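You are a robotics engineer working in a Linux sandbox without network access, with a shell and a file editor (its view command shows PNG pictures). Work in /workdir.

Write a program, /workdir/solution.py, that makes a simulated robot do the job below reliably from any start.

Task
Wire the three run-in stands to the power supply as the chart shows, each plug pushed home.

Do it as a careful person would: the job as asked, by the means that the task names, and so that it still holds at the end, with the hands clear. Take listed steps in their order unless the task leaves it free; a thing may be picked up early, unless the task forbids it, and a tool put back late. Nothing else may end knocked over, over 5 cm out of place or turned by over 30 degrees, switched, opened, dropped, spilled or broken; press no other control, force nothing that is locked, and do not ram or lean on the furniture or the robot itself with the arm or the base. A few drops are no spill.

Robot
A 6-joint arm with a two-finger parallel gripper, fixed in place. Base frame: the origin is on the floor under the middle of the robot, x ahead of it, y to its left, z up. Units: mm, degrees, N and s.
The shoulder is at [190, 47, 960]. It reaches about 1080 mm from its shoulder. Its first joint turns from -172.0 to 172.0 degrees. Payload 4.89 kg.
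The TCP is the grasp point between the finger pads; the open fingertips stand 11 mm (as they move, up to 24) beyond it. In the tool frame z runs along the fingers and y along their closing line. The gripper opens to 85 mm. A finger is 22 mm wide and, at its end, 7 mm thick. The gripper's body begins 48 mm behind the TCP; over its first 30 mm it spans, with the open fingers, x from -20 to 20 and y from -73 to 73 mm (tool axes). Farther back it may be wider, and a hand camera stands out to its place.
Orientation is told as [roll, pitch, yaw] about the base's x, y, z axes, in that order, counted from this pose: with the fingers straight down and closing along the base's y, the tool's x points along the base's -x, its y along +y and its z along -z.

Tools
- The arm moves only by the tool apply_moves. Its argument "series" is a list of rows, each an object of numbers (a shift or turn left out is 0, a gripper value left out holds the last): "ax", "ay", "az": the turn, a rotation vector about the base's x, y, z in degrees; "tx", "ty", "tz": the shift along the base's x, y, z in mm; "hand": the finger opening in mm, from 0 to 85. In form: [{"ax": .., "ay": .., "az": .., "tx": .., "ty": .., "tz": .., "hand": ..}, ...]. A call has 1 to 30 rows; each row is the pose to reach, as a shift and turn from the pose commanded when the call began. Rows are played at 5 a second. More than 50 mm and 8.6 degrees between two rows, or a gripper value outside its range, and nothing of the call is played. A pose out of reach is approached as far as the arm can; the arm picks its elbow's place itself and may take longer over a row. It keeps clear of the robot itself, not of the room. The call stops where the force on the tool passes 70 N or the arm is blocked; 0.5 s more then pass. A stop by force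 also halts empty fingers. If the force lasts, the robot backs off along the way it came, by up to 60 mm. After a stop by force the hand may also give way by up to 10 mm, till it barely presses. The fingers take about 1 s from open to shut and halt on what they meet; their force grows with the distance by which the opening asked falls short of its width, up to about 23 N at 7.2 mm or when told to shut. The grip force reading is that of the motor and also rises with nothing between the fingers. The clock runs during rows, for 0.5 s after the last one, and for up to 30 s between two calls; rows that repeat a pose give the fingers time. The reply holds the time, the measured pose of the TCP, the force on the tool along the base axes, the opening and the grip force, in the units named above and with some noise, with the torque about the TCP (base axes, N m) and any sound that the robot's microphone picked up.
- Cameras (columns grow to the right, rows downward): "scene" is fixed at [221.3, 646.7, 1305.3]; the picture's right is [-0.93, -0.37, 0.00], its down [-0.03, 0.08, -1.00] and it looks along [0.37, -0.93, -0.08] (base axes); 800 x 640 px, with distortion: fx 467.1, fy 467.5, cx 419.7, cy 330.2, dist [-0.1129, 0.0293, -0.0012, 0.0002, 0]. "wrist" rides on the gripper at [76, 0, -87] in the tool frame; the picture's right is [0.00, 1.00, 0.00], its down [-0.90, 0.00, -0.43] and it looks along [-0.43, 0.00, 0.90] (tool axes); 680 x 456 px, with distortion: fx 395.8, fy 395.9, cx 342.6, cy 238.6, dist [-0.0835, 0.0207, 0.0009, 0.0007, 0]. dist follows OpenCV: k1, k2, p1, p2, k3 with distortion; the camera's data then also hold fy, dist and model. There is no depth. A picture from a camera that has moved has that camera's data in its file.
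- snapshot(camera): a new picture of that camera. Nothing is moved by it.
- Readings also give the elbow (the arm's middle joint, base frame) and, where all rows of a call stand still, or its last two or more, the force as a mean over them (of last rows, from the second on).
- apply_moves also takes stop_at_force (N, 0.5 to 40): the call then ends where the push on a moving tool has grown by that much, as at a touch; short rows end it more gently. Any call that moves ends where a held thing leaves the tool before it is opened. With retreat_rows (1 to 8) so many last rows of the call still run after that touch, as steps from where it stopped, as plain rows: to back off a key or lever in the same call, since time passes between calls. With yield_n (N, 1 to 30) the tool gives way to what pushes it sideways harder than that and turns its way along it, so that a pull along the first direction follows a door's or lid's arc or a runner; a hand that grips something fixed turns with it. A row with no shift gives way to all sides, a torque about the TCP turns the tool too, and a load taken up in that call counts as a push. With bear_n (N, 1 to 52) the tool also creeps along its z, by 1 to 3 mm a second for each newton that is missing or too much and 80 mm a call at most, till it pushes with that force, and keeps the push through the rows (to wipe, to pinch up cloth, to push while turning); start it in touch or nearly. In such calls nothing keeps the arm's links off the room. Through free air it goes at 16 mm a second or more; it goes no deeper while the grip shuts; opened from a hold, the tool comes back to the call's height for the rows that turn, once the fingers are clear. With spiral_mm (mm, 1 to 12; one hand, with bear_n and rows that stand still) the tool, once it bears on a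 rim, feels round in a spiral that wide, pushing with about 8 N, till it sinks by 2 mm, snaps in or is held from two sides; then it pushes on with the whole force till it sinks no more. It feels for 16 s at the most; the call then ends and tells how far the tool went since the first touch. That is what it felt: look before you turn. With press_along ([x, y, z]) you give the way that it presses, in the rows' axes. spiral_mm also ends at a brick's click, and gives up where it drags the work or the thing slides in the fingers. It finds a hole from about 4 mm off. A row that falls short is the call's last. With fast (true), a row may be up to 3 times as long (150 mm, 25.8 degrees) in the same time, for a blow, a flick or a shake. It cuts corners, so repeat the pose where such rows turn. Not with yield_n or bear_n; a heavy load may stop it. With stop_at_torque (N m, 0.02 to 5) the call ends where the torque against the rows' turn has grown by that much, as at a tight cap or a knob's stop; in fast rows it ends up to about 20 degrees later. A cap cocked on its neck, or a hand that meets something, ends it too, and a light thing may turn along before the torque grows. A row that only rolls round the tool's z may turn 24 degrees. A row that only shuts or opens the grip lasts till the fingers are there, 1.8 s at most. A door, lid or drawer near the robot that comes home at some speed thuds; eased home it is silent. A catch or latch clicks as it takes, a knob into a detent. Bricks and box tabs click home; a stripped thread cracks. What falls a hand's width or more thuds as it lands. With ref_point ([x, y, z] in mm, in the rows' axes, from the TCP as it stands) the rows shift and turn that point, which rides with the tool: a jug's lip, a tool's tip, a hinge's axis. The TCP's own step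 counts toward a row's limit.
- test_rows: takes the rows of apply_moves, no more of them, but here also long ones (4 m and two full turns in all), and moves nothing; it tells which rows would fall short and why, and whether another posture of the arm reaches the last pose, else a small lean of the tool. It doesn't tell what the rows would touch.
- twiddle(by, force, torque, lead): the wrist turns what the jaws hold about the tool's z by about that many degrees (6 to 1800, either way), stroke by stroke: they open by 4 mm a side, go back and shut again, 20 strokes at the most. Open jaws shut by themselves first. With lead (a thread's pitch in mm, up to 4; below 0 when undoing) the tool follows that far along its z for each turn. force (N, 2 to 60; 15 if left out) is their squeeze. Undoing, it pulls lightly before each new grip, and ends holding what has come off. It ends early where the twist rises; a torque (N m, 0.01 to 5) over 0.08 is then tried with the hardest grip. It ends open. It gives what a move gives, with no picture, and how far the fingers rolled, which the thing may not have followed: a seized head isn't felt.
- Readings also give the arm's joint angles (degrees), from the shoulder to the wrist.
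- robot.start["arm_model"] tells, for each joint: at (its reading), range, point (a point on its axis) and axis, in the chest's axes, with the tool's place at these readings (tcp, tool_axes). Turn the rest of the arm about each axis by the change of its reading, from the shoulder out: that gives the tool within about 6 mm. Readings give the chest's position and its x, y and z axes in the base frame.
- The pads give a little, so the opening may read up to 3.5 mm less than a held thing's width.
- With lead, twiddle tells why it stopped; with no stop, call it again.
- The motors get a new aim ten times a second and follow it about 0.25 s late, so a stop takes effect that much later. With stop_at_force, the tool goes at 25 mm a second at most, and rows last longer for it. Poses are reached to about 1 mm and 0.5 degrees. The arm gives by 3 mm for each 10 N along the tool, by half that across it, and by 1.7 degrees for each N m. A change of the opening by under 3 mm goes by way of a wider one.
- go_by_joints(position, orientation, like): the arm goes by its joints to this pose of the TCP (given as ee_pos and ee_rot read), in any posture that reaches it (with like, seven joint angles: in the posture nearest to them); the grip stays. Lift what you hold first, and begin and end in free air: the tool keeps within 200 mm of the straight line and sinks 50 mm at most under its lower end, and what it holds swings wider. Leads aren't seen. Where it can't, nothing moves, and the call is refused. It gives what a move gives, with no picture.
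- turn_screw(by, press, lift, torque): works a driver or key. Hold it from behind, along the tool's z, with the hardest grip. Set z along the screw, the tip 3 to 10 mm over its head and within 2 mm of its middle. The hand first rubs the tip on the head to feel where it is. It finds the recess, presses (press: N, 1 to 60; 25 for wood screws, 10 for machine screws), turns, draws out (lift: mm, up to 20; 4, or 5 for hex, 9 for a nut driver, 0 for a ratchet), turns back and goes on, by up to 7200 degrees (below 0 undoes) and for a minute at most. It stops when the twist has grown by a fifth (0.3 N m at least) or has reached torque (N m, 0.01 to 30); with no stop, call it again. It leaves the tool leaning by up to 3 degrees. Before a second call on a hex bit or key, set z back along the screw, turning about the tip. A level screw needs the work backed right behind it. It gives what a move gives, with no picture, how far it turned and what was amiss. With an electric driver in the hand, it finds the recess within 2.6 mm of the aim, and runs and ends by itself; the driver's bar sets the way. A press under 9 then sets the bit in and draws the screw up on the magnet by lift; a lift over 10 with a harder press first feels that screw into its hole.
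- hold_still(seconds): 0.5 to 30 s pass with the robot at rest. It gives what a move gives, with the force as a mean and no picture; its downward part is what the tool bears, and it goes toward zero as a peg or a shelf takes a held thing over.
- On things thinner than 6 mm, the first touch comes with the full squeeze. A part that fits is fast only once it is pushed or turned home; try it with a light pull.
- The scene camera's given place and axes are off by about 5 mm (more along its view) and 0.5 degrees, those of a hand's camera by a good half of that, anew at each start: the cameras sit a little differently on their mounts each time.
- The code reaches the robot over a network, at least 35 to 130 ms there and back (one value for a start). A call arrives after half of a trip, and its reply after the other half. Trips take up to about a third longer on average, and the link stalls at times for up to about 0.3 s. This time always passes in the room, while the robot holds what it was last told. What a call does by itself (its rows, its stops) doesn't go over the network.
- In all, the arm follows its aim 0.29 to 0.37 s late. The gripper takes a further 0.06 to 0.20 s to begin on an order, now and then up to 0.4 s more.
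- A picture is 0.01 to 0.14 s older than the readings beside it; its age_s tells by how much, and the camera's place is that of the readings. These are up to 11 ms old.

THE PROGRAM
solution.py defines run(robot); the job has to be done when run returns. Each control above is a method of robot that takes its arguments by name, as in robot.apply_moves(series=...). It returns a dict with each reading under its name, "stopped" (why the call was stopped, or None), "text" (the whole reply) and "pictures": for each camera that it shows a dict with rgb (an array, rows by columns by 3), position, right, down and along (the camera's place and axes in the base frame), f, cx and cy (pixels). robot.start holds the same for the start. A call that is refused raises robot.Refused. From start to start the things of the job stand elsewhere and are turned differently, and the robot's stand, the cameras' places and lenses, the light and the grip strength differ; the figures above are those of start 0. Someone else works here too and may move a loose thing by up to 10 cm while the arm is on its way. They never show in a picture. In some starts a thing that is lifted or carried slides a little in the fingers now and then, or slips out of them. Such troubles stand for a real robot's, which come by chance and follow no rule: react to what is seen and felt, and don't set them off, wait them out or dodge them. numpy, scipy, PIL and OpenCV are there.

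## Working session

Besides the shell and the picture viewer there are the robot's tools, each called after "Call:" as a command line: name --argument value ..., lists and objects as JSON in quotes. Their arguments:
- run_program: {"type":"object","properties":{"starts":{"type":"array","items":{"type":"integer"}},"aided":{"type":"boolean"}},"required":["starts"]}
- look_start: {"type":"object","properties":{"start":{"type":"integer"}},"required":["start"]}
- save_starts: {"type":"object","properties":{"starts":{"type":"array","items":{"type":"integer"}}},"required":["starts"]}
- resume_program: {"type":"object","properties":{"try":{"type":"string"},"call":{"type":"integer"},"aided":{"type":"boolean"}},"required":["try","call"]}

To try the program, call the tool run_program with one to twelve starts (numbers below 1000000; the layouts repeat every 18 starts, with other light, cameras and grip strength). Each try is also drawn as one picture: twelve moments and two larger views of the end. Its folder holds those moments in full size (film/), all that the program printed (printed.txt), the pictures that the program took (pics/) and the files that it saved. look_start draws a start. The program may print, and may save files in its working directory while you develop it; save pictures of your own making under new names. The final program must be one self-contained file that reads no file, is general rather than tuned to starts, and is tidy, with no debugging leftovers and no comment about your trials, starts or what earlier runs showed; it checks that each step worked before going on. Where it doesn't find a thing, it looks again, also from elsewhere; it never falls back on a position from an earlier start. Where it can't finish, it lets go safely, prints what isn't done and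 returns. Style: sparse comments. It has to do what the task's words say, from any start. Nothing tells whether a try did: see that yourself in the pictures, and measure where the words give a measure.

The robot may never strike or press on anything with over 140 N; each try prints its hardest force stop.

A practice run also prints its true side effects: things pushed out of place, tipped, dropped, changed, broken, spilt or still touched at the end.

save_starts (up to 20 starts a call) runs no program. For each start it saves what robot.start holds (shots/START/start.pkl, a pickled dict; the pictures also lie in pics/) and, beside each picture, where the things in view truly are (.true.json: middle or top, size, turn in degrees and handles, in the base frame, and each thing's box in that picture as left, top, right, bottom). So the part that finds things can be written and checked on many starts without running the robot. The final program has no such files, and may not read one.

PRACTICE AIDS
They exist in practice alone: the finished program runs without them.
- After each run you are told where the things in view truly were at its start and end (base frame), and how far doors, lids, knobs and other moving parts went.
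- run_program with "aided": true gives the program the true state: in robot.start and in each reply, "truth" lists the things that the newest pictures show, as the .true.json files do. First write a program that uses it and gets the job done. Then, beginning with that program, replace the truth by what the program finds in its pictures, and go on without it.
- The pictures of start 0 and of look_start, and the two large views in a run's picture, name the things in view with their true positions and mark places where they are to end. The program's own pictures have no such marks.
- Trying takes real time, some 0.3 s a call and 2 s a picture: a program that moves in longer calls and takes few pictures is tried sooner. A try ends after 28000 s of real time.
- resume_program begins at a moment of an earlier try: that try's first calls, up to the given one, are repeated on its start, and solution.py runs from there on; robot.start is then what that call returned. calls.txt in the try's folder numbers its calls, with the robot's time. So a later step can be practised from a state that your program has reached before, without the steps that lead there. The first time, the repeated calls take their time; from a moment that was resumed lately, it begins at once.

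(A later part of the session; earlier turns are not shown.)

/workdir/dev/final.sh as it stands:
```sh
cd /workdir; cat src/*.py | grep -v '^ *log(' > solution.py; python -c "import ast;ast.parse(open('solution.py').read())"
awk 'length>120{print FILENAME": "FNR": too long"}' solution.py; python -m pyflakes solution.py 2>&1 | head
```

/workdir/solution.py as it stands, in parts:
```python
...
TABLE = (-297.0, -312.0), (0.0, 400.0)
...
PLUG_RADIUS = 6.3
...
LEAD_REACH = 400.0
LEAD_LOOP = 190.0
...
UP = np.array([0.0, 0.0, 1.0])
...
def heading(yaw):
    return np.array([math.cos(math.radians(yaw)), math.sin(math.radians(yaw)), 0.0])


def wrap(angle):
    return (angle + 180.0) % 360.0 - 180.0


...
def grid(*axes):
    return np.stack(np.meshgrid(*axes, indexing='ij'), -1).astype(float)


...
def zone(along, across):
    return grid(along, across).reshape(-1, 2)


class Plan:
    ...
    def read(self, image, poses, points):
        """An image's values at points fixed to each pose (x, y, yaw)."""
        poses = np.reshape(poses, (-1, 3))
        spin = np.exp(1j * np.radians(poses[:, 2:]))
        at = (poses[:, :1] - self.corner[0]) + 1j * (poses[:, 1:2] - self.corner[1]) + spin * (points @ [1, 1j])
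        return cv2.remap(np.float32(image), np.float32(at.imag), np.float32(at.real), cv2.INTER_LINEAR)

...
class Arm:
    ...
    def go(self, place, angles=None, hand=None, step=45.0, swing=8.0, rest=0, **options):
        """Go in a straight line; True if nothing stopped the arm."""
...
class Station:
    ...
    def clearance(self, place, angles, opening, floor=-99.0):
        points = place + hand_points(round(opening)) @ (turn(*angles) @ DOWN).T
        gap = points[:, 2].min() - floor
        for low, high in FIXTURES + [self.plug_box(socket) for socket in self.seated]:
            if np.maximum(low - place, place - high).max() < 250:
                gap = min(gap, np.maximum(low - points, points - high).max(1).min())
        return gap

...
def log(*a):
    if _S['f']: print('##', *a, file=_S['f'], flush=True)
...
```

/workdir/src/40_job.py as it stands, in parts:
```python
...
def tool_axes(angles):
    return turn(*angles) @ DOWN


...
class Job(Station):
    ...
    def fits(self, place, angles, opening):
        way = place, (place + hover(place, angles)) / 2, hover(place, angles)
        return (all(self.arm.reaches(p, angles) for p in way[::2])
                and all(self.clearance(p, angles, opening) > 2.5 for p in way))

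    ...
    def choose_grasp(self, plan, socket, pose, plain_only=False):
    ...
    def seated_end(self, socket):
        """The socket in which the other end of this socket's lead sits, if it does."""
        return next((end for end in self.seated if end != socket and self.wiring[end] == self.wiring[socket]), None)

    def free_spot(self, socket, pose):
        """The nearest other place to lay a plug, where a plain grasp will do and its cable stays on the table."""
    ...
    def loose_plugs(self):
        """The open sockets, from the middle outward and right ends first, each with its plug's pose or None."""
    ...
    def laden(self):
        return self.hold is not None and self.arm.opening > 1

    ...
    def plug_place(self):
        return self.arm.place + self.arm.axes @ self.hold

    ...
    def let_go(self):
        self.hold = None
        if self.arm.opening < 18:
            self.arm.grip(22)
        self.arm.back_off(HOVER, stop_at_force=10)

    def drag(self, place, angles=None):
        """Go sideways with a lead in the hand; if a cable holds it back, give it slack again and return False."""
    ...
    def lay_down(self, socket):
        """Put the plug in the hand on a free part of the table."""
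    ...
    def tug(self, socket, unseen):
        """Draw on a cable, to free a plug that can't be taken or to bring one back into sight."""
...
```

```bash
cd /workdir; cat src/40_job.py
```

```text
Grasp = namedtuple('Grasp', 'place angles opening gap plain')


def grasp_kinds():
    """Ways to take a lying plug, the best first. Only a plain one is fit for plugging in."""
    kinds = []
    for slide, twist, roll, pitch, opening, gap in itertools.product(
            (-3, -7, 1, -12, 7, 13), (0, -12, 12, 180), (0, -8, 8, -16, 16, -22, 22, -28, 28),
            (-6, -12, -18, 0, 12), (25, 19), (0, 4.8)):
        if abs(twist) == 12 and opening < 25:
            continue
        plain = -7 <= slide <= 1 and twist != 180 and abs(roll) <= 8 and pitch < 0 and not gap
        cost = (abs(slide + 3) / 3 + min(abs(twist), 30) / 5 + abs(roll) / 4 + abs(pitch + 6 * plain) / 6
                + (opening < 25) + gap + 100 * (not plain))
        kinds.append((cost, plain, slide, twist, roll, pitch, opening, gap))
    return [kind[1:] for kind in sorted(kinds)]


def tool_axes(angles):
    return turn(*angles) @ DOWN


def over_table(pinch, angles, opening, gap):
    """Where the TCP is when the fingers straddle a point with their lowest corner this far over the table."""
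    axes = tool_axes(angles)
    lowest = min((part @ axes[2]).min() for part in hand_parts(opening)[:2])
    return pinch - axes[:, 2] * (gap - lowest - pinch[2]) / -axes[2, 2]


def hover(place, angles):
    return place - HOVER * tool_axes(angles)[:, 2]


class Job(Station):
    def __init__(self, robot):
        super().__init__(robot)
        self.kinds = grasp_kinds()
        self.setbacks, self.misses = Counter(), Counter()
        self.last_place, self.flush, self.entries = {}, {}, {}
        self.levels, self.tugged = [], []
        self.plan = None
        self.hold, self.flip = None, 0

    # Planning

    def fits(self, place, angles, opening):
        way = place, (place + hover(place, angles)) / 2, hover(place, angles)
        return (all(self.arm.reaches(p, angles) for p in way[::2])
                and all(self.clearance(p, angles, opening) > 2.5 for p in way))

    def entry_angles(self, socket, pitch):
        """How to turn the hand so that a plug held at this pitch can be brought to a socket."""
        key = socket, pitch, frozenset(self.seated)
        if key not in self.entries:
            self.entries[key] = None
            for roll in sorted(range(-36, 37, 6), key=abs):
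                angles = np.array([0.0, roll, pitch])
                home = self.sockets[socket] - [PLUG_NOSE + 2, 0, 0] - 20 * tool_axes(angles)[:, 2]
                if self.fits(home, angles, 22) and self.arm.reaches(home + [-55, 0, 25], angles):
                    self.entries[key] = angles
                    break
        return self.entries[key]

    def choose_grasp(self, plan, socket, pose, plain_only=False):
        lead = self.wiring[socket]
        top = zone(np.arange(-20, 14, 2), [-3, 0, 3])
        covered = (plan.read(plan.clutter, pose, top) - plan.read(plan.marks[lead], pose, top) > 0.7).sum() > 4

        @functools.lru_cache(maxsize=None)
        def free(slide, twist, opening, shallow):
            spot = [*pose[:2] + slide * heading(pose[2])[:2], pose[2] + twist]
            return plan.crowding(spot, opening, PLUG_RADIUS + (4.5 if abs(twist) == 12 else 2.5), shallow)[0] < 3

        for plain, slide, twist, roll, pitch, opening, gap in self.kinds:
            if plain_only and not plain:
                break
            if not free(slide, twist, opening, gap > 0 and not covered):
                continue
            angles = np.array([pose[2] + twist, roll, pitch], float)
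            pinch = np.r_[pose[:2], PLUG_RADIUS] + slide * heading(pose[2])
            place = over_table(pinch, angles, opening, gap)
            if np.linalg.norm(pinch - place) > finger_length(opening) + 1.8:
                continue
            if plain and (covered or self.entry_angles(socket, pitch) is None
                          or abs(self.arm.posture(place, angles)[2]) > 175):
                continue
            if self.fits(place, angles, opening):
                return Grasp(place, angles, opening, gap, plain)
        return None

    def seated_end(self, socket):
        """The socket in which the other end of this socket's lead sits, if it does."""
        return next((end for end in self.seated if end != socket and self.wiring[end] == self.wiring[socket]), None)

    def free_spot(self, socket, pose):
        """The nearest other place to lay a plug, where a plain grasp will do and its cable stays on the table."""
        plan, yaw, end = self.plan, wrap(pose[2]), self.seated_end(socket)
        spots = grid(np.arange(-250, -85, 15), np.arange(-255, 350, 15), yaw * np.array([1, 0.75, 0.5])).reshape(-1, 3)
        shift = spots[:, :2] - pose[:2]
        length = np.linalg.norm(shift, axis=1)
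        around = plan.read(plan.clutter, spots, zone(np.arange(-24, 33, 2), np.arange(-30, 31, 2)))
        loop = spots[:, 0] - LEAD_LOOP * np.cos(np.radians(spots[:, 2]))
        cost = (length + 200 * (length < 40) + 0.7 * np.maximum(-shift @ heading(yaw)[:2], 0)
                + 0.5 * np.abs(spots[:, 2] - yaw) + 20 * (around > 0.6).sum(1) + 6 * np.maximum(TABLE[0][0] - loop, 0))
        if end:
            cost += 10 * np.maximum(np.linalg.norm(spots[:, :2] - self.sockets[end][:2], axis=1) - LEAD_REACH, 0)
        ranked = spots[np.argsort(cost)]
        return next((spot for spot in ranked[:120] if self.choose_grasp(plan, socket, spot, True)), ranked[0])

    def loose_plugs(self):
        """The open sockets, from the middle outward and right ends first, each with its plug's pose or None."""
        found = []
        for lead in LEADS:
            ends = sorted((socket for socket in self.wiring if self.wiring[socket] == lead), key=SOCKET_Y.get)
            open_ends = [socket for socket in ends if socket not in self.seated]
            poses = [pose for score, pose in self.plan.plugs(lead)[:len(open_ends)] if score > 0.42]
            poses.sort(key=lambda pose: pose[1])
            if len(poses) < len(open_ends):
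                poses = [None] + poses if poses and poses[0][1] > 50 else poses + [None, None]
            for socket, pose in zip(open_ends, poses):
                left = socket == ends[1]
                found.append(((left, SOCKET_Y[socket] * (1 if left else -1)), socket, pose))
                before = self.last_place.setdefault(socket, np.array([-150.0, TABLE[left][1]]))
                if pose is not None:
                    self.last_place[socket] = pose[:2]
                    if np.linalg.norm(pose[:2] - before) > 20:
                        self.misses[socket] = 0
        return [plug[1:] for plug in sorted(found, key=lambda plug: plug[0])]

    def would_cover(self, socket, other):
        """Whether a lead plugged into a socket would come to lie over the loose plug meant for another."""
        x, y = self.last_place[other]
        arches = self.seated_end(socket) and self.wiring[other] != self.wiring[socket]
        return other != socket and (arches or x > BY_BOXES) and abs(y - SOCKET_Y[socket]) < 75

    def next_step(self):
        """The socket to work for now, and its plug's pose if that can be taken."""
        plugs, steps = self.loose_plugs(), []
        for rank, (socket, pose) in enumerate(plugs):
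            lead = self.wiring[socket]
            stuck = pose is None or self.misses[socket] % 3 == 2
            grasp = None if stuck else self.choose_grasp(self.plan, socket, pose)
            cost = rank + 2 * self.setbacks[socket] + 3 * self.misses[socket]
            if pose is None:
                cost += 20
            elif grasp is None or not grasp.plain:
                cost += (10 if grasp is None else 6) - 14 * (pose[0] > BY_BOXES)
            elif not self.seated_end(socket) and self.plan.overhang(lead) is not None:
                cost -= 30
            else:
                # A left end that goes in first shoves the right one toward the table's edge.
                cost += 10 * any(self.wiring[other] == lead for other, _ in plugs[:rank])
                cost += 20 * any(self.would_cover(socket, other) for other, _ in plugs)
            log(' option', socket, None if pose is None else pose.round(), grasp and grasp.plain, cost)
            steps.append((cost, rank, socket, pose if grasp else None))
        return min(steps)[2:]

    # Handling

    def laden(self):
        return self.hold is not None and self.arm.opening > 1

    def holding(self):
        """Whether the fingers have a plug by its body."""
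        return self.laden() and 2 * PLUG_RADIUS - 3.5 < self.arm.opening < 2 * PLUG_RADIUS + 1.2

    def plug_place(self):
        return self.arm.place + self.arm.axes @ self.hold

    def close_on(self, plug):
        self.arm.grip(0)
        self.hold = (plug - self.arm.place) @ self.arm.axes * [1, 0, 1]
        log('grip', self.arm.opening, self.hold.round(1))
        return self.holding()

    def let_go(self):
        self.hold = None
        if self.arm.opening < 18:
            self.arm.grip(22)
        self.arm.back_off(HOVER, stop_at_force=10)

    def drag(self, place, angles=None):
        """Go sideways with a lead in the hand; if a cable holds it back, give it slack again and return False."""
        arm, start = self.arm, self.arm.place
        if arm.go(place, angles, stop_at_force=4.5):
            return True
        back = start - arm.place
        arm.go(arm.place + back * 30 / max(np.linalg.norm(back), 30), stop_at_force=8)
        return False

    def descend(self, grasp):
        """Lower the open fingers, to a light touch if they are to reach the table; False if they meet a thing."""
        arm, along = self.arm, tool_axes(grasp.angles)[:, 2]
        if not (arm.settle(hover(grasp.place, grasp.angles), grasp.angles, 4, hand=grasp.opening)
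                and arm.settle(grasp.place - 16 * along, grasp.angles, step=15, stop_at_force=6)):
            return False
        if grasp.gap:
            return arm.settle(grasp.place, grasp.angles, step=3, stop_at_force=3)
        if arm.go(grasp.place - 6 * along, grasp.angles, step=3, rest=1, stop_at_force=3):
            arm.go(grasp.place + 5 * along, grasp.angles, step=1.5, stop_at_force=2.5)
        rise = arm.place[2] - grasp.place[2]
        log('touch', round(rise, 1))
        if abs(rise) > (2.5 if self.levels else 3.5):
            return False
        self.levels.append(self.bench.origin[2] + rise)
        arm.work_in(Frame([*self.bench.origin[:2], np.median(self.levels)], self.bench.yaw))
        return True

    def take(self, socket, pose):
        """Look at a plug from two sides and take it; returns the grasp, or None."""
        lead = self.wiring[socket]
        first = self.look([*pose[:2], 0], 270, (0.7 * wrap(pose[2]), 0, -12))
        plan = self.plan_of(first)
        near = [p for score, p in plan.plugs(lead) if score > 0.45 and np.linalg.norm(p[:2] - pose[:2]) < 25]
        pose = near[0] if near else pose
        grasp = self.choose_grasp(plan if near else self.plan, socket, pose)
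        for _ in range(3):
            if not (grasp and self.travel(hover(grasp.place, grasp.angles), grasp.angles, grasp.opening, rest=3)):
                return None
            second = self.picture()
            last = self.plan_of(second)
            score, seen = last.refine(lead, pose)
            rival = max(last.plug_score(other, seen)[0] for other in LEADS if other != lead)
            log('hover', pose.round(1), seen.round(1), round(score, 2), round(rival, 2))
            if score < max(0.4, rival) or np.linalg.norm(seen[:2] - pose[:2]) > 6:
                return None
            plan = self.plan_of(first, second) if near else last
            pose = plan.refine(lead, seen)[1]
            before, grasp = grasp, self.choose_grasp(plan, socket, pose)
            if grasp and np.abs(wrap(grasp.angles - before.angles)).max() < 16:
                break
        else:
            return None
        self.flip = 180 * (abs(wrap(grasp.angles[0] - pose[2])) > 90)
        if self.descend(grasp) and self.close_on(np.r_[pose[:2], PLUG_RADIUS]):
            return grasp
        self.let_go()
        return None

    def lay_down(self, socket):
        """Put the plug in the hand on a free part of the table."""
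        arm = self.arm
        spot = self.free_spot(socket, np.r_[self.plug_place()[:2], arm.angles[0] + self.flip])
        log('lay', spot)
        for roll in (0, arm.angles[1]):
            angles = np.array([spot[2] + self.flip, roll, arm.angles[2]])
            place = np.r_[spot[:2], PLUG_RADIUS] - tool_axes(angles) @ self.hold
            if arm.reaches(place, angles):
                break
        high = np.r_[place[:2], max(arm.place[2], place[2] + 20)]
        if self.clearance(arm.place, arm.angles, 13) > 30 or self.drag((arm.place + high) / 2):
            self.drag(high, angles)
        if self.laden() and arm.go([*arm.place[:2], place[2] + 8], stop_at_force=4):
            arm.go([*arm.place[:2], place[2] - 2], step=2, stop_at_force=2.5)
        self.last_place[socket] = self.plug_place()[:2]
        self.let_go()

    def tug(self, socket, unseen):
        """Draw on a cable, to free a plug that can't be taken or to bring one back into sight."""
        arm, lead = self.arm, self.wiring[socket]
        edge = self.plan.overhang(lead) if unseen else None
        plug, lift, length = (self.last_place[socket], 12, 70) if edge is None else (edge, 70, 260)
        inward = unit(unit(np.array([-190, 50]) - plug) * [2, 0.5])
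        view = self.look([*plug + 50 * inward, 0], 330, (0, 0, -2))
        spots = self.plan_of(view).cable_spots(lead)
        cost = np.abs(np.linalg.norm(spots[:, :2] - plug, axis=1) - 65) + np.abs(wrap(spots[:, 2])) / 20
        for tried in self.tugged:
            cost += 40 * (np.linalg.norm(spots[:, :2] - tried, axis=1) < 20)
        grasps = (Grasp(over_table(np.r_[x, y, 2], (yaw, 0, pitch), 20, 0), np.array([yaw, 0, pitch]), 20, 0, False)
                  for x, y, yaw in spots[np.argsort(cost)[:150]] for pitch in (0, -12, -24))
        grasp = next((grasp for grasp in grasps if self.fits(*grasp[:3])), None)
        if not (grasp and self.travel(hover(grasp.place, grasp.angles), grasp.angles, grasp.opening)):
            return
        self.tugged.append(grasp.place[:2])
        goal = grasp.place[:2] + length * unit(unit(grasp.place[:2] - plug) + inward)
        goal = np.clip(goal, np.add(TABLE[0], 50), np.add(TABLE[1], [-85, -50]))
        log('tug', plug, grasp.place, goal, edge is not None)
        if self.descend(grasp) and 1 < arm.grip(0) < 6 and arm.back_off(12, stop_at_force=4):
            self.drag([*goal, grasp.place[2] + lift])
            arm.go([*arm.place[:2], grasp.place[2] + 8], stop_at_force=4)
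            self.setbacks[socket] += 1
        self.let_go()

    # Plugging

    def push_home(self, reach):
        """Feel into the socket and push the plug to its stop; True if the stop is firm."""
        arm = self.arm
        arm.stay(3, bear_n=15, spiral_mm=reach, press_along=self.bench.axes[:, 0].tolist())
        log('pushed', self.plug_place().round(1), arm.events['snap'])
        return self.holding() and not arm.go(arm.place + [8, 0, 0], step=1, stop_at_force=12) and self.holding()

    def sits_well(self):
        """Whether the plug still lies in the fingers as it was taken."""
        tail, nose, _ = plug_ends(self.picture(), self.bench.world(self.plug_place()), self.bench.axes[:, 0], 7)
        log('ends', tail, nose)
        return abs(nose) < 4.5 and -2.5 < tail - nose < 6

    def plug_in(self, socket, pitch):
        """Carry the plug to its socket and push it in; True if it snapped and came to a stop."""
        arm, angles = self.arm, self.entry_angles(socket, pitch)

        def at(x, z=0):
            return self.sockets[socket] + [x, 0, z] - tool_axes(angles) @ self.hold

        if not (self.travel(at(-70, 25), angles, stop_at_force=5) and self.holding()
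                and arm.settle(at(-PLUG_TIP - 8), angles, stop_at_force=5) and self.holding()):
            return False
        if not self.sits_well() and self.setbacks[socket] % 3 < 2:
            return False
        snaps = arm.events['snap']
        for reach in (4, 7):
            arm.go(at(-PLUG_NOSE), angles, step=2, stop_at_force=3)
            log('met', self.plug_place().round(1))
            if self.holding() and self.push_home(reach) and arm.events['snap'] > snaps:
                return True
            if not (self.holding() and arm.settle(at(-PLUG_TIP - 8), angles, step=3, stop_at_force=18)):
                break
        return False

    def confirm(self, socket, pushed=False):
        """See whether a plug is home in a socket. One that stands out is pushed again, one that hangs is taken out."""
        arm = self.arm
        self.seated.discard(socket)
        ways = (self.entry_angles(socket, pitch) for pitch in (-6, -12, -18))
        angles = next((way for way in ways if way is not None), np.array([0.0, 0, -18]))
        home = self.sockets[socket] - [PLUG_NOSE, 0, 0]
        place = home - [3, 0, 0] - 12 * tool_axes(angles)[:, 2]
        for last in (False, False, True):
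            self.travel(hover(place, angles), angles, 22, rest=3)
            _, nose, clear = plug_ends(self.picture(), self.bench.world(home), self.bench.axes[:, 0], 3)
            gap = -nose if clear > 0.35 else None
            log('seat', socket, nose, round(clear, 2), self.flush.get(socket))
            if pushed and gap is not None and gap < 3.5:
                self.flush[socket] = gap
            if gap is None and not pushed and socket not in self.flush:
                break
            if (gap is not None and gap < self.flush.get(socket, -9) + 1.3) or (last and gap is None):
                self.seated.add(socket)
                return True
            out = np.array([gap or 0, 0, 0])
            if last or not arm.settle(place - out, angles, step=10, stop_at_force=4):
                break
            self.flip = 0
            pushed = self.close_on(home - out) and out[0] < 7 and self.push_home(2)
            if self.laden() and not pushed:
                arm.go(arm.place - [25, 0, 0], step=3, stop_at_force=18)
                self.lay_down(socket)
                break
            self.let_go()
            if not pushed:
                break
        self.flush.pop(socket, None)
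        return False

    def connect(self, socket, pose):
        arm = self.arm
        grasp = self.take(socket, pose)
        if grasp is None:
            self.misses[socket] += 1
            return
        log('grasp', socket, pose.round(), grasp.angles.round(), grasp.opening, grasp.gap, grasp.plain)
        lifted = arm.back_off(55 if grasp.plain else 20, stop_at_force=5) and self.holding()
        pushed = lifted and grasp.plain and self.plug_in(socket, grasp.angles[2])
        self.setbacks[socket] += 1
        if grasp.plain and not pushed:
            print(f'The {self.wiring[socket]} plug did not get into {socket} this time.')
        if self.laden() and not pushed:
            self.lay_down(socket)
        else:
            self.last_place[socket] = self.plug_place()[:2]
            self.let_go()
        if np.linalg.norm(self.last_place[socket] - self.sockets[socket][:2]) < PLUG_TIP + 15:
            self.confirm(socket, pushed)

    def advance(self):
        """Look the table over and work for one more socket."""
        self.plan = self.survey(sum(self.misses.values()))
        socket, pose = self.next_step()
        try:
            if pose is not None:
                self.connect(socket, pose)
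                return
            self.misses[socket] += 1
            if self.misses[socket] > 1:
                self.tug(socket, dict(self.loose_plugs())[socket] is None)
        except Trouble:
            self.misses[socket] += 1

    def all_home(self):
        """Look at each socket once more and draw back; True if all plugs are home and none was heard coming out."""
        pops = self.arm.events['pop']
        home = [self.confirm(socket) for socket in sorted(self.wiring, key=SOCKET_Y.get, reverse=True)]
        self.stand_clear()
        return all(home) and self.arm.events['pop'] == pops

    def wire(self):
        for _ in range(50):
            if len(self.seated) < len(self.wiring):
                self.advance()
            elif self.all_home():
                return
        raise Trouble('too many attempts failed')

    def stand_clear(self):
        """Let go of what the hand may hold, low over the table, and lift the arm away."""
        arm = self.arm
        if self.laden() and self.plug_place()[0] < -PLUG_TIP:
            arm.go(arm.place - (self.plug_place()[2] - PLUG_RADIUS) * UP, step=4, stop_at_force=3)
        if self.sockets:
            self.let_go()
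            self.travel(np.array([-170.0, 50, 300]), np.zeros(3), 85)


def run(robot):
    job = Job(robot)
    try:
        job.find_bench()
        job.read_wiring(job.find_sockets())
        job.wire()
    except (Trouble, robot.Refused) as trouble:
        job.stand_clear()
        missing = [f'{lead} lead in {socket}' for socket, lead in job.wiring.items() if socket not in job.seated]
        undone = ', '.join(missing) or ('the last check' if job.wiring else 'all wiring')
        print(f'Stopped: {trouble}. Not done: {undone}.')
    else:
        print('All plugs are home.')
```

```bash
cd /workdir; cat src/20_arm.py src/30_station.py src/15_hand.py; sed -n 1,60p src/10_core.py
```

```text
class Arm:
    """Moves in a level frame by (yaw, roll, pitch): the roll is about the line that the yaw points along."""

    def __init__(self, robot):
        self.robot = robot
        model = robot.start['arm_model']
        point, axis = np.array(model['point']), np.array(model['axis'])
        tcp, along = np.array(model['tcp']), np.array(model['tool_axes'][2])
        self.shoulder = point[0] + robot.start['chest position']
        self.tool_length = (tcp - point[5]) @ along
        wrist = tcp - self.tool_length * along
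        self.side_offset = (wrist - point[0]) @ axis[1]
        self.wrist_offset = abs((wrist - point[4]) @ axis[5])
        self.span = sum(np.linalg.norm(np.cross(point[b] - point[a], axis[1])) for a, b in ((1, 3), (3, 4)))
        self.reply, self.events = robot.start, Counter()
        self.work_in(Frame([0, 0, 0], 0))

    def work_in(self, frame):
        self.frame = frame
        self.note(self.reply)

    def note(self, reply):
        self.reply = reply
        self.place = self.frame.local(reply['ee_pos'])
        attitude = self.frame.axes.T @ Rotation.from_euler('xyz', reply['ee_rot'], degrees=True).as_matrix()
        self.axes = attitude @ DOWN
        self.angles = Rotation.from_matrix(attitude).as_euler('ZXY', degrees=True)
        joints = reply['joint angles']
        self.angles[0] += 360 * round((joints[0] - joints[6] - self.frame.yaw - self.angles[0]) / 360)
        self.opening = reply['gripper_width']

    def posture(self, place, angles):
        """How far the arm is from being stretched out (mm), its last joint, and the yaw as that joint counts it."""
        axes = self.frame.axes @ turn(*angles) @ DOWN
        wrist = self.frame.world(place) - self.tool_length * axes[:, 2] - self.shoulder
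        radius = max(math.hypot(wrist[0], wrist[1]), self.side_offset + 1)
        first = math.degrees(math.atan2(wrist[1], wrist[0]) - math.asin(self.side_offset / radius))
        side = heading(first + 90)
        outward = unit(np.cross(axes[:, 2], side))
        stretch = np.linalg.norm(np.cross(wrist - self.wrist_offset * outward, side))
        last = -math.degrees(math.atan2(-outward @ axes[:, 1], -outward @ axes[:, 0]))
        return self.span - stretch, last, angles[0] + 360 * round((first - last - self.frame.yaw - angles[0]) / 360)

    def reaches(self, place, angles, spare=15.0):
        slack, last, _ = self.posture(place, angles)
        return spare < slack < self.span - 170 and abs(last) < 168

    def play(self, rows, **options):
        """Play rows of (shift, turn, opening); True if nothing stopped them."""
        series = []
        for shift, spin, opening in rows:
            values = [*self.frame.axes @ shift, *self.frame.axes @ spin] + ([] if opening is None else [opening])
            series.append(dict(zip(('tx', 'ty', 'tz', 'ax', 'ay', 'az', 'hand'), map(float, values))))
        self.note(self.robot.apply_moves(series=series, **options))
        for event in ('snap', *MISHAPS):
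            if event in self.reply['text']:
                self.events[event] += 1
                if event in MISHAPS:
                    print(MISHAPS[event])
        return not self.reply['stopped']

    def go(self, place, angles=None, hand=None, step=45.0, swing=8.0, rest=0, **options):
        """Go in a straight line; True if nothing stopped the arm."""
        place = np.array(place, float)
        angles = np.array(self.angles if angles is None else angles, float)
        angles[0] = self.posture(place, angles)[2]
        while True:
            shift, change = place - self.place, angles - self.angles
            count = max(1, math.ceil(np.linalg.norm(shift) / step), math.ceil(1.2 * np.linalg.norm(change) / swing))
            rows = []
            for k in range(1, min(count, 26) + 1):
                spin = Rotation.from_matrix(turn(*self.angles + change * k / count) @ turn(*self.angles).T)
                rows.append((shift * k / count, spin.as_rotvec(degrees=True), hand))
                if np.linalg.norm(change) * k / count > 150:
                    break
            done = len(rows) == count
            if not self.play(rows + rows[-1:] * (rest if done else 0), **options):
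                return False
            if done:
                return True

    def settle(self, place, angles, within=1.3, **options):
        """Go to a pose and correct what is left over."""
        for _ in range(3):
            if not self.go(place, angles, rest=2, **options):
                return False
            if np.linalg.norm(self.place - place) < within:
                break
        return True

    def stay(self, count, hand=None, **options):
        return self.play([(np.zeros(3), np.zeros(3), hand)] * count, **options)

    def grip(self, opening):
        self.stay(2, opening)
        return self.opening

    def back_off(self, distance, **options):
        return self.go(self.place - distance * self.axes[:, 2], step=12, **options)


class Station:
    """The robot at the bench, working in the bench frame: finding things, looking, and keeping clear."""

    def __init__(self, robot):
        self.robot, self.arm = robot, Arm(robot)
        self.balance, self.fix = 1.0, np.zeros(6)
        self.sockets, self.wiring, self.seated = {}, {}, set()

    @property
    def bench(self):
        return self.arm.frame

    def plug_box(self, socket):
        return self.sockets[socket] + np.array([[-45, -7, -7], [0, 7, 7]])

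    def clearance(self, place, angles, opening, floor=-99.0):
        points = place + hand_points(round(opening)) @ (turn(*angles) @ DOWN).T
        gap = points[:, 2].min() - floor
        for low, high in FIXTURES + [self.plug_box(socket) for socket in self.seated]:
            if np.maximum(low - place, place - high).max() < 250:
                gap = min(gap, np.maximum(low - points, points - high).max(1).min())
        return gap

    def travel(self, place, angles, hand=None, rest=0, **options):
        """Go to a pose, over whatever stands between; True if nothing stopped the arm."""
        arm = self.arm
        opening = max(arm.opening, hand or 0)
        first, last = np.r_[arm.place, arm.angles], np.r_[place, arm.posture(place, angles)[2], angles[1:]]
        need = min(20, *(self.clearance(pose[:3], pose[3:], opening, 25) - 1 for pose in (first, last)))
        for height in (0, 110, 150, 200, 270, 350):
            way = [np.r_[pose[:2], max(pose[2], height), pose[3:]] for pose in (first, last)]
            steps = np.linspace(*way, 2 + int(np.abs((way[1] - way[0]) * [1, 1, 1, 2, 2, 2]).max() / 25))
            if all(self.clearance(pose[:3], pose[3:], opening, 25) >= need for pose in steps):
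                break
        for pose, end in zip(way, (first, last)):
            if pose[2] > end[2] and not arm.go(pose[:3], pose[3:], **options):
                return False
        return arm.go(place, angles, hand, rest=rest, **options)

    def picture(self):
        arm = self.arm
        picture = self.robot.snapshot(camera='wrist')['pictures']['wrist']
        view = View(picture, self.balance).correct(self.fix)
        for part in hand_parts(arm.opening)[:8]:
            view.hide(self.bench.world(arm.place + part @ arm.axes.T))
        return view

    def look(self, target, distance, angles):
        """A picture of a point from about this far, the hand turned as nearly so as the arm allows."""
        target = np.array(target, float)
        outward = unit((target - self.bench.local(self.arm.shoulder)) * [1, 1, 0])
        for twist, farther, lean in itertools.product((0, -20, 20, -45, 45, 180), (0, 60, 140), range(0, 48, 4)):
            ahead, left, _ = outward @ turn(angles[0] + twist)
            leaning = np.add(angles, [twist, lean * left, -lean * ahead])
            place = target - turn(*leaning) @ DOWN @ (CAMERA + (distance + farther) * SIGHT)
            if self.arm.reaches(place, leaning, 25) and self.clearance(place, leaning, 85, 25) > 25:
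                break
        else:
            raise Trouble('the camera cannot be brought into place')
        if not any(self.travel(place, leaning, 85, rest=3) for _ in range(2)):
            raise Trouble('the arm is held up')
        return self.picture()

    def first_looks(self):
        """Pictures that may show the bench, each with the height at which the stands show best."""
        arm, start = self.arm, self.arm.frame.world(self.arm.place)
        yield self.robot.start['pictures']['scene'], 30
        yield self.robot.snapshot(camera='scene')['pictures']['scene'], 30
        bearing = math.degrees(math.atan2(start[1] - arm.shoulder[1], start[0] - arm.shoulder[0]))
        for swing in (0, 35, 70, 35, 0, -35, -70):
            arm.work_in(Frame([0, 0, 0], 0))
            arm.go([*arm.place[:2], 1200])
            arm.go([*(arm.shoulder + 470 * heading(bearing + swing))[:2], 1200], [bearing + swing, 0, -10], rest=3)
            yield self.robot.snapshot(camera='wrist')['pictures']['wrist'], 50
            yield self.robot.snapshot(camera='scene')['pictures']['scene'], 30

    def find_bench(self):
        arm = self.arm
        arm.go([*arm.place[:2], max(arm.place[2], BENCH_HEIGHT + 350)])
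        for picture, height in self.first_looks():
            row = find_row(View(picture, grey_balance(picture['rgb'])), height)
            if row is None:
                continue
            arm.work_in(row)
            try:
                overview = self.look((30, 50, 50), 520, (0, 0, 0))
                overview.rgb *= np.float32(grey_balance(picture['rgb']) if height == 50 else 1)
                arm.work_in(find_row(overview, 50) or row)
                holes = name_holes(self.look((0, 55, SOCKET_Z), 420, (0, 0, -35)), self.bench, 80)
            except Trouble:
                continue
            if len(holes) >= 5:
                arm.work_in(fit_bench(holes))
                self.balance = white_balance(overview, self.bench)
                return
        raise Trouble('the stands and the supply were not found')

    def find_sockets(self):
        """Measure the sockets, and with them the camera's mounting; returns the view of the supply's face."""
        views, sightings = [], []
        for y, distance, angles in ((55, 420, (0, 0, -35)), (-40, 250, (0, 0, -42)), (-70, 270, (-30, 0, -25)),
                                    (-60, 240, (0, -15, -12)), (170, 270, (30, 0, -25)), (200, 240, (-10, 0, -12)),
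                                    (220, 250, (0, 0, -42)), (60, 300, (-25, 0, -35)), (-90, 280, (20, 0, -35))):
            views.append(self.look((0, y, SOCKET_Z), distance, angles))
            views[-1].correct(np.zeros(6))
            sightings += [(views[-1], *hole) for hole in name_holes(views[-1], self.bench, 25).items()]
            if len(views) >= 6 and len(sightings) >= 22 and {name for _, name, _ in sightings} == set(SOCKET_Y):
                sockets, self.fix, error = calibrate(sightings)
                if error < 0.5:
                    self.arm.work_in(fit_bench(sockets))
                    self.sockets = {name: np.array([*self.bench.local(place)[:2], SOCKET_Z])
                                    for name, place in sockets.items()}
                    return views[1]
                for view in views:
                    view.correct(np.zeros(6))
        raise Trouble('the sockets were not found')

    def read_wiring(self, face):
        for y, distance, yaw in ((40, 420, 0), (110, 470, 0), (-30, 470, 0), (40, 520, 20), (40, 520, -20)):
            labels = read_labels(face, self.bench, {name: self.bench.world(p) for name, p in self.sockets.items()})
            self.wiring = read_chart(self.look((170, y, 140), distance, (yaw, 0, -44)), self.bench, labels) or {}
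            if self.wiring:
                return
            face = self.look((0, 0, SOCKET_Z), 230, (yaw, 0, -45))
        raise Trouble('the chart could not be read')

    def plan_of(self, *views):
        for view, socket in itertools.product(views, self.seated):
            view.hide(self.bench.world(grid(*self.plug_box(socket).T).reshape(-1, 3)))
        return Plan(views, self.bench)

    def survey(self, count):
        """The whole table, from other places at each count."""
        ys = sorted((260, 50, -160), reverse=self.arm.place[1] > 50)
        yaw, pitch = ((0, -2), (15, -12), (-15, 6))[count % 3]
        return self.plan_of(*(self.look((-140, y, 0), 450, (yaw, 0, pitch)) for y in ys))


def finger_length(opening):
    """How far the fingertips stand beyond the TCP."""
    return math.sqrt(57.15 ** 2 - (opening / 2 - 4.9) ** 2) - 32.85


def hand_parts(opening):
    """The gripper as convex parts, each given by its corners in the tool frame; the fingers come first."""
    tip, pad = finger_length(opening), opening / 2
    swing = math.radians(46) * (1 - opening / 85)
    knuckle = 30.6 + 31.5 * math.cos(swing) + 4 * math.sin(swing), -84 + 31.5 * math.sin(swing)
    outlines = [(11, [(pad, tip), (pad + 7, tip), (pad + 7, tip - 38), (pad, tip - 38)]),
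                (11, [(pad + 7, tip - 9), (pad + 12, tip - 16), (pad + 14, tip - 38), (pad + 7, tip - 38)]),
                (14, [(pad + 2, tip - 38), (pad + 14, tip - 38), (pad + 30, tip - 46), (pad + 32, tip - 53),
                      (knuckle[0] + 6, knuckle[1] + 2), (knuckle[0] + 4, knuckle[1] - 8), (25, -90)]),
                (20, [(pad + 2, tip - 41), (pad + 14, tip - 41), (20, -80), (6, -80)])]
    parts = [np.array([(x, side * y, z) for y, z in outline for x in (-half, half)])
             for half, outline in outlines for side in (-1, 1)]
    return parts + [grid(*spans).reshape(-1, 3) for spans in (
        ((-20, 20), (-25, 25), (-90, -62)), ((-38, 38), (-38, 38), (-200, -86)),
        ((-59, -36), (-22, 22), (-126, -80)), ((60, 106), (-23, 23), (-122, -77)))]


@functools.lru_cache(maxsize=None)
def hand_points(opening):
    lines = [np.linspace(a, b, int(np.linalg.norm(a - b) / 5) + 2)
             for part in hand_parts(opening) for a, b in itertools.combinations(part, 2)]
    points = np.vstack(lines)
    return points[np.sort(np.unique(points // 3, axis=0, return_index=True)[1])]


def white_balance(view, bench):
    """Gains that make the supply's grey lid neutral."""
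    rgb, seen = view.sample(bench.world(grid(np.arange(80, 108, 2), np.arange(-80, 80, 2), [65])[:, :, 0]))
    cast = np.median(rgb[seen], 0) / [0.96, 1.0, 1.02]
    return cast.mean() / cast
"""Wire the run-in stands to the supply as the chart shows."""
import functools
import itertools
import math
from collections import Counter, namedtuple

import cv2
import numpy as np
from scipy import ndimage, optimize
from scipy.spatial.transform import Rotation

# Bench frame: origin on the table under the middle of the supply's face, x into the boxes, y left.
STANDS = {'A': 'yellow', 'B': 'green', 'C': 'orange'}
OUTLETS = ('1.5 V', '3.0 V', '4.5 V', '6.0 V')
SOCKET_Y = {'A': 295.0, 'B': 175.0, '1.5 V': 69.0, '3.0 V': 23.0, '4.5 V': -23.0, '6.0 V': -69.0, 'C': -180.0}
SOCKET_Z = 36.5
BENCH_HEIGHT = 750.0
TABLE = (-297.0, -312.0), (0.0, 400.0)
FIXTURES = [np.array(box, float) for box in (
    [(0, -100, 0), (120, 100, 65)], [(135, -220, 0), (300, 340, 315)],
    *([(0, SOCKET_Y[s] - 45, 0), (120, SOCKET_Y[s] + 45, 60)] for s in STANDS),
    *([(6, SOCKET_Y[s] - 20, 0), (135, SOCKET_Y[s] + 20, 98)] for s in STANDS))]
CHART_ROWS = (205.0, 156.5, 107.5)
CHART_LEAN = 0.17
LEADS = ('red', 'white', 'black')
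PLUG_RADIUS = 6.3
PLUG_NOSE = 15.0
PLUG_TIP = 25.0
LEAD_REACH = 400.0
LEAD_LOOP = 190.0

BY_BOXES = -75.0
HOVER = 65.0
CAMERA = np.array([76.0, 0.0, -87.0])
SIGHT = np.array([-0.33, 0.0, 0.944])
DOWN = np.diag([-1.0, 1.0, -1.0])
UP = np.array([0.0, 0.0, 1.0])
MISHAPS = {'left the tool': 'A lead slipped out of the fingers.', 'thud': 'Something was heard to fall.',
           'pop': 'A plug was heard coming out of its socket.'}


class Trouble(Exception):
    pass


def turn(yaw=0.0, roll=0.0, pitch=0.0):
    return Rotation.from_euler('ZXY', [yaw, roll, pitch], degrees=True).as_matrix()


def heading(yaw):
    return np.array([math.cos(math.radians(yaw)), math.sin(math.radians(yaw)), 0.0])


def wrap(angle):
    return (angle + 180.0) % 360.0 - 180.0


def unit(v):
    return v / np.linalg.norm(v, axis=-1, keepdims=True)
```

```bash
cd /workdir; cat dev/mess.py; cat dev/build.sh; cat dev/brief.sh; ls runs | tail -20
```

```text
_wire = Job.wire
def _mess(self):
    rng = np.random.default_rng(int(self.robot.start['pictures']['wrist']['rgb'].sum()) % 100000)
    done = 0
    for k in range(7):
        self.plan = self.survey(0)
        plugs = [(s, p) for s, p in self.loose_plugs() if p is not None]
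        s, p = plugs[rng.integers(len(plugs))]
        others = [q for t, q in plugs if self.wiring[t] != self.wiring[s] and np.linalg.norm(q[:2] - p[:2]) < 200]
        kind = rng.integers(4)
        if kind < 2 and others:
            q = others[rng.integers(len(others))]
            spot = np.r_[q[:2] + heading(q[2])[:2] * (rng.uniform(-15, 15) if kind else rng.uniform(-90, -20)) + heading(q[2] + 90)[:2] * rng.choice([-1, 1]) * (rng.uniform(20, 26) if kind else rng.uniform(0, 20)), p[2] + rng.uniform(-30, 30)]
        else:
            spot = p + [rng.uniform(-110, 110), -np.sign(p[1] - 50) * rng.uniform(0, 120), rng.uniform(-70, 70)]
        spot[0] = np.clip(spot[0], -275 + 150 * max(np.cos(np.radians(spot[2])), 0), -55); spot[1] = np.clip(spot[1], -280, 370)
        g = self.take(s, p)
        if g is None: continue
        self.arm.back_off(20, stop_at_force=5)
        self.free_spot = lambda *a: spot
        self.lay_down(s); del self.free_spot
        done += 1
        if done == 4: break
    self.last_place.clear(); log('MESSED', done)
    _wire(self)
Job.wire = _mess
cd /workdir; cat src/*.py dev/tail.py > solution.py; python -c "import ast;ast.parse(open('solution.py').read())"
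# brief log: ## lines and notable replies
for d in "$@"; do echo "== $d"; awk '/^##/{ if ($2=="option"){o=o" "$3$4; if($0~/None None/)o=o"(?)"; else if($0~/\] None/)o=o"(x)"; else if ($0~/False/) o=o"(np)"; next} if(o!=""){printf "\n[%s] {%s} ", n, o; o=""}; sub(/^## /,""); printf "%s; ", $0; next} {n=$1} /left the tool|pop|thud|blocked|passed/{printf "<<%s>> ", $0}' $d/log.txt | sed -E 's/\[ +/[/g; s/ +/ /g; s/\. / /g'; echo; done
016_start53
017_start1801
017_start1804
017_start1806
017_start1807
017_start1809
017_start1811
017_start1812
017_start1813
017_start1814
017_start1815
017_start1816
017_start1817
018_start1801
018_start1804
018_start1814
019_start47
019_start49
019_start55
019_start58
```

```bash
cd /workdir; python - <<'EOF'
p='src/40_job.py'
s=open(p).read()
old=s[s.index("    def free_spot(self, socket, pose):"):s.index("    def loose_plugs(self):")]
new='''    def free_spots(self, socket, pose):
        """Other places to lay a plug, the best first: near, free, and such that its cable stays on the table."""
        plan, yaw, end = self.plan, wrap(pose[2]), self.seated_end(socket)
        spots = grid(np.arange(-250, -85, 15), np.arange(-255, 350, 15), yaw * np.array([1, 0.75, 0.5])).reshape(-1, 3)
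        shift = spots[:, :2] - pose[:2]
        length = np.linalg.norm(shift, axis=1)
        around = plan.read(plan.clutter, spots, zone(np.arange(-24, 33, 2), np.arange(-30, 31, 2)))
        loop = spots[:, 0] - LEAD_LOOP * np.cos(np.radians(spots[:, 2]))
        cost = (length + 200 * (length < 40) + 0.7 * np.maximum(-shift @ heading(yaw)[:2], 0)
                + 0.5 * np.abs(spots[:, 2] - yaw) + 20 * (around > 0.6).sum(1) + 6 * np.maximum(TABLE[0][0] - loop, 0))
        if end:
            cost += 10 * np.maximum(np.linalg.norm(spots[:, :2] - self.sockets[end][:2], axis=1) - LEAD_REACH, 0)
        return spots[np.argsort(cost)[:120]]

    def laying_pose(self, socket):
        """Where the hand has room to lay its plug down; if it can be, on a spot where a plain grasp will do."""
        arm, plug, poses = self.arm, self.plug_place(), []
        for spot in self.free_spots(socket, np.r_[plug[:2], arm.angles[0] + self.flip]):
            for roll in (0, arm.angles[1]):
                angles = np.array([spot[2] + self.flip, roll, arm.angles[2]])
                place = np.r_[spot[:2], PLUG_RADIUS] - tool_axes(angles) @ self.hold
                if self.fits(place, angles, 22):
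                    if self.choose_grasp(self.plan, socket, spot, True):
                        return place, angles
                    poses.append((place, angles))
                    break
        return poses[0] if poses else (arm.place - (plug[2] - PLUG_RADIUS) * UP, arm.angles)

'''
s=s.replace(old,new)
old=s[s.index("    def lay_down(self, socket):"):s.index("    def tug(self, socket, unseen):")]
new='''    def lay_down(self, socket):
        """Put the plug in the hand on a free part of the table."""
        arm = self.arm
        place, angles = self.laying_pose(socket)
        log('lay', place.round(), angles.round())
        high = np.r_[place[:2], max(arm.place[2], place[2] + 20)]
        if self.clearance(arm.place, arm.angles, 13) > 30 or self.drag((arm.place + high) / 2):
            self.drag(high, angles)
        low = np.r_[arm.place[:2], place[2]]
        step = 45 if self.clearance(low, arm.angles, 22) > 10 else 2
        if self.laden() and arm.go(low + 8 * UP, step=step, stop_at_force=4):
            arm.go(low - 2 * UP, step=2, stop_at_force=2.5)
        self.last_place[socket] = self.plug_place()[:2]
        self.let_go()

'''
s=s.replace(old,new)
open(p,'w').write(s)
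p='dev/mess.py'
s=open(p).read()
s=s.replace("self.free_spot = lambda *a: spot\n        self.lay_down(s); del self.free_spot","self.free_spots = lambda *a: [spot, spot - [20, 0, 0], spot - [40, 0, 0]]\n        self.lay_down(s); del self.free_spots")
open(p,'w').write(s)
EOF
sh dev/final.sh; grep -n "free_spot" solution.py; sh dev/build.sh; cat dev/mess.py >> solution.py
```

```text
python3.13: No module named pyflakes
818:    def free_spots(self, socket, pose):
835:        for spot in self.free_spots(socket, np.r_[plug[:2], arm.angles[0] + self.flip]):
```

Call:
run_program --starts '[58,22,32]' --aided true

```text
start 58: the program ran to its end; ended at 823 s after 451 calls; force stops 0; side effects: none; picture: runs/020_start58/film.png
truly, at the start (base frame, mm): red lead middle [341.0, -456.0, 751.0]; red plug middle [350.0, -206.0, 754.0], turned -3.0 degrees; red plug middle [324.0, -705.0, 754.0], turned 177.0 degrees; white lead middle [381.0, -504.0, 751.0]; white plug middle [382.0, -255.0, 754.0], turned -1.0 degrees; white plug middle [373.0, -754.0, 754.0], turned 179.0 degrees; black lead middle [527.0, -483.0, 751.0]; black plug middle [519.0, -234.0, 754.0], turned 1.0 degrees; black plug middle [528.0, -733.0, 754.0], turned -179.0 degrees; run-in chart middle [738.0, -500.0, 902.0], turned -90.0 degrees
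truly, at the end (base frame, mm): red lead middle [426.0, -408.0, 765.0]; red plug middle [535.0, -250.0, 784.0], turned -98.0 degrees; red plug middle [535.0, -568.0, 784.0], turned -90.0 degrees; white lead middle [413.0, -497.0, 764.0]; white plug middle [535.0, -371.0, 784.0], turned -76.0 degrees; white plug middle [535.0, -614.0, 784.0], turned 52.0 degrees; black lead middle [407.0, -624.0, 764.0]; black plug middle [535.0, -522.0, 784.0], turned -89.0 degrees; black plug middle [535.0, -725.0, 784.0], turned -92.0 degrees; run-in chart middle [738.0, -500.0, 902.0], turned -90.0 degrees
A lead slipped out of the fingers.
The black plug did not get into 3.0 V this time.
All plugs are home.
OK calls 450 setbacks {'3.0 V': 3, 'B': 1} misses {'4.5 V': 0, 'A': 0, '6.0 V': 0, 'B': 0, 'C': 0, '3.0 V': 0} cpu 20

start 22: the program ran to its end; ended at 564 s after 317 calls; force stops 0; side effects: none; picture: runs/020_start22/film.png
truly, at the start (base frame, mm): red lead middle [341.0, -456.0, 751.0]; red plug middle [350.0, -206.0, 754.0], turned -3.0 degrees; red plug middle [324.0, -705.0, 754.0], turned 177.0 degrees; white lead middle [381.0, -504.0, 751.0]; white plug middle [382.0, -255.0, 754.0], turned -1.0 degrees; white plug middle [373.0, -754.0, 754.0], turned 179.0 degrees; black lead middle [527.0, -483.0, 751.0]; black plug middle [519.0, -234.0, 754.0], turned 1.0 degrees; black plug middle [528.0, -733.0, 754.0], turned -179.0 degrees; run-in chart middle [738.0, -500.0, 902.0], turned -90.0 degrees
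truly, at the end (base frame, mm): red lead middle [425.0, -409.0, 768.0]; red plug middle [534.0, -250.0, 785.0], turned -98.0 degrees; red plug middle [534.0, -568.0, 784.0], turned -85.0 degrees; white lead middle [412.0, -493.0, 763.0]; white plug middle [535.0, -370.0, 784.0], turned -105.0 degrees; white plug middle [535.0, -614.0, 784.0], turned 82.0 degrees; black lead middle [408.0, -626.0, 762.0]; black plug middle [534.0, -522.0, 785.0], turned 103.0 degrees; black plug middle [535.0, -725.0, 784.0], turned 94.0 degrees; run-in chart middle [738.0, -500.0, 902.0], turned -90.0 degrees
A lead slipped out of the fingers.
All plugs are home.
OK calls 316 setbacks {'3.0 V': 1} misses {'4.5 V': 0, 'A': 0, '6.0 V': 0, 'B': 0, 'C': 0, '3.0 V': 0} cpu 14

start 32: the program ran to its end; ended at 787 s after 419 calls; force stops 0; side effects: none; picture: runs/020_start32/film.png
truly, at the start (base frame, mm): red lead middle [397.0, -403.0, 751.0]; red plug middle [404.0, -154.0, 754.0], turned -2.0 degrees; red plug middle [384.0, -653.0, 754.0], turned 177.0 degrees; white lead middle [622.0, -343.0, 751.0]; white plug middle [623.0, -93.0, 754.0], turned -1.0 degrees; white plug middle [613.0, -593.0, 754.0], turned 179.0 degrees; black lead middle [518.0, -398.0, 751.0]; black plug middle [461.0, -155.0, 754.0], turned 13.0 degrees; black plug middle [567.0, -643.0, 754.0], turned -168.0 degrees
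truly, at the end (base frame, mm): red lead middle [526.0, -257.0, 765.0]; red plug middle [635.0, -100.0, 784.0], turned -94.0 degrees; red plug middle [635.0, -418.0, 784.0], turned -92.0 degrees; white lead middle [512.0, -345.0, 765.0]; white plug middle [635.0, -220.0, 785.0], turned -118.0 degrees; white plug middle [635.0, -464.0, 784.0], turned -64.0 degrees; black lead middle [511.0, -451.0, 766.0]; black plug middle [634.0, -372.0, 785.0], turned -99.0 degrees; black plug middle [635.0, -574.0, 784.0], turned 76.0 degrees; run-in chart middle [838.0, -350.0, 902.0], turned -90.0 degrees
All plugs are home.
OK calls 418 setbacks {'6.0 V': 2, 'B': 1} misses {'4.5 V': 0, 'A': 0, '6.0 V': 0, 'B': 0, 'C': 0, '3.0 V': 0} cpu 25
```

```bash
cd /workdir; sh dev/final.sh; cp solution.py dev/final_v2.py; wc -l solution.py; grep -n "log\b\|truth\|open(" solution.py; python - <<'EOF'
import ast,re
s=open('/workdir/solution.py').read()
t=ast.parse(s)
names=[n.name for n in ast.walk(t) if isinstance(n,(ast.FunctionDef,ast.ClassDef))]
names+=[x.id for n in t.body if isinstance(n,ast.Assign) for x in n.targets if isinstance(x,ast.Name)]
print([n for n in names if len(re.findall(r'\b'+n+r'\b',s))<2])
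print([ (3600+i)%18 for i in range(18)])
EOF
grep -n "#" solution.py
```

```text
python3.13: No module named pyflakes
1149 solution.py
174:    light = np.log(rgb.mean(-1) + 8)
366:        light = np.log(rgb + 6)
467:        inner, outer = (np.log(view.sample(places + k * np.array(outward) @ axes)[0] + 6) for k in (-0.7, 0.7))
[]
[0, 1, 2, 3, 4, 5, 6, 7, 8, 9, 10, 11, 12, 13, 14, 15, 16, 17]
12:# Bench frame: origin on the table under the middle of the supply's face, x into the boxes, y left.
767:    # Planning
887:                # A left end that goes in first shoves the right one toward the table's edge.
893:    # Handling
1011:    # Plugging
```

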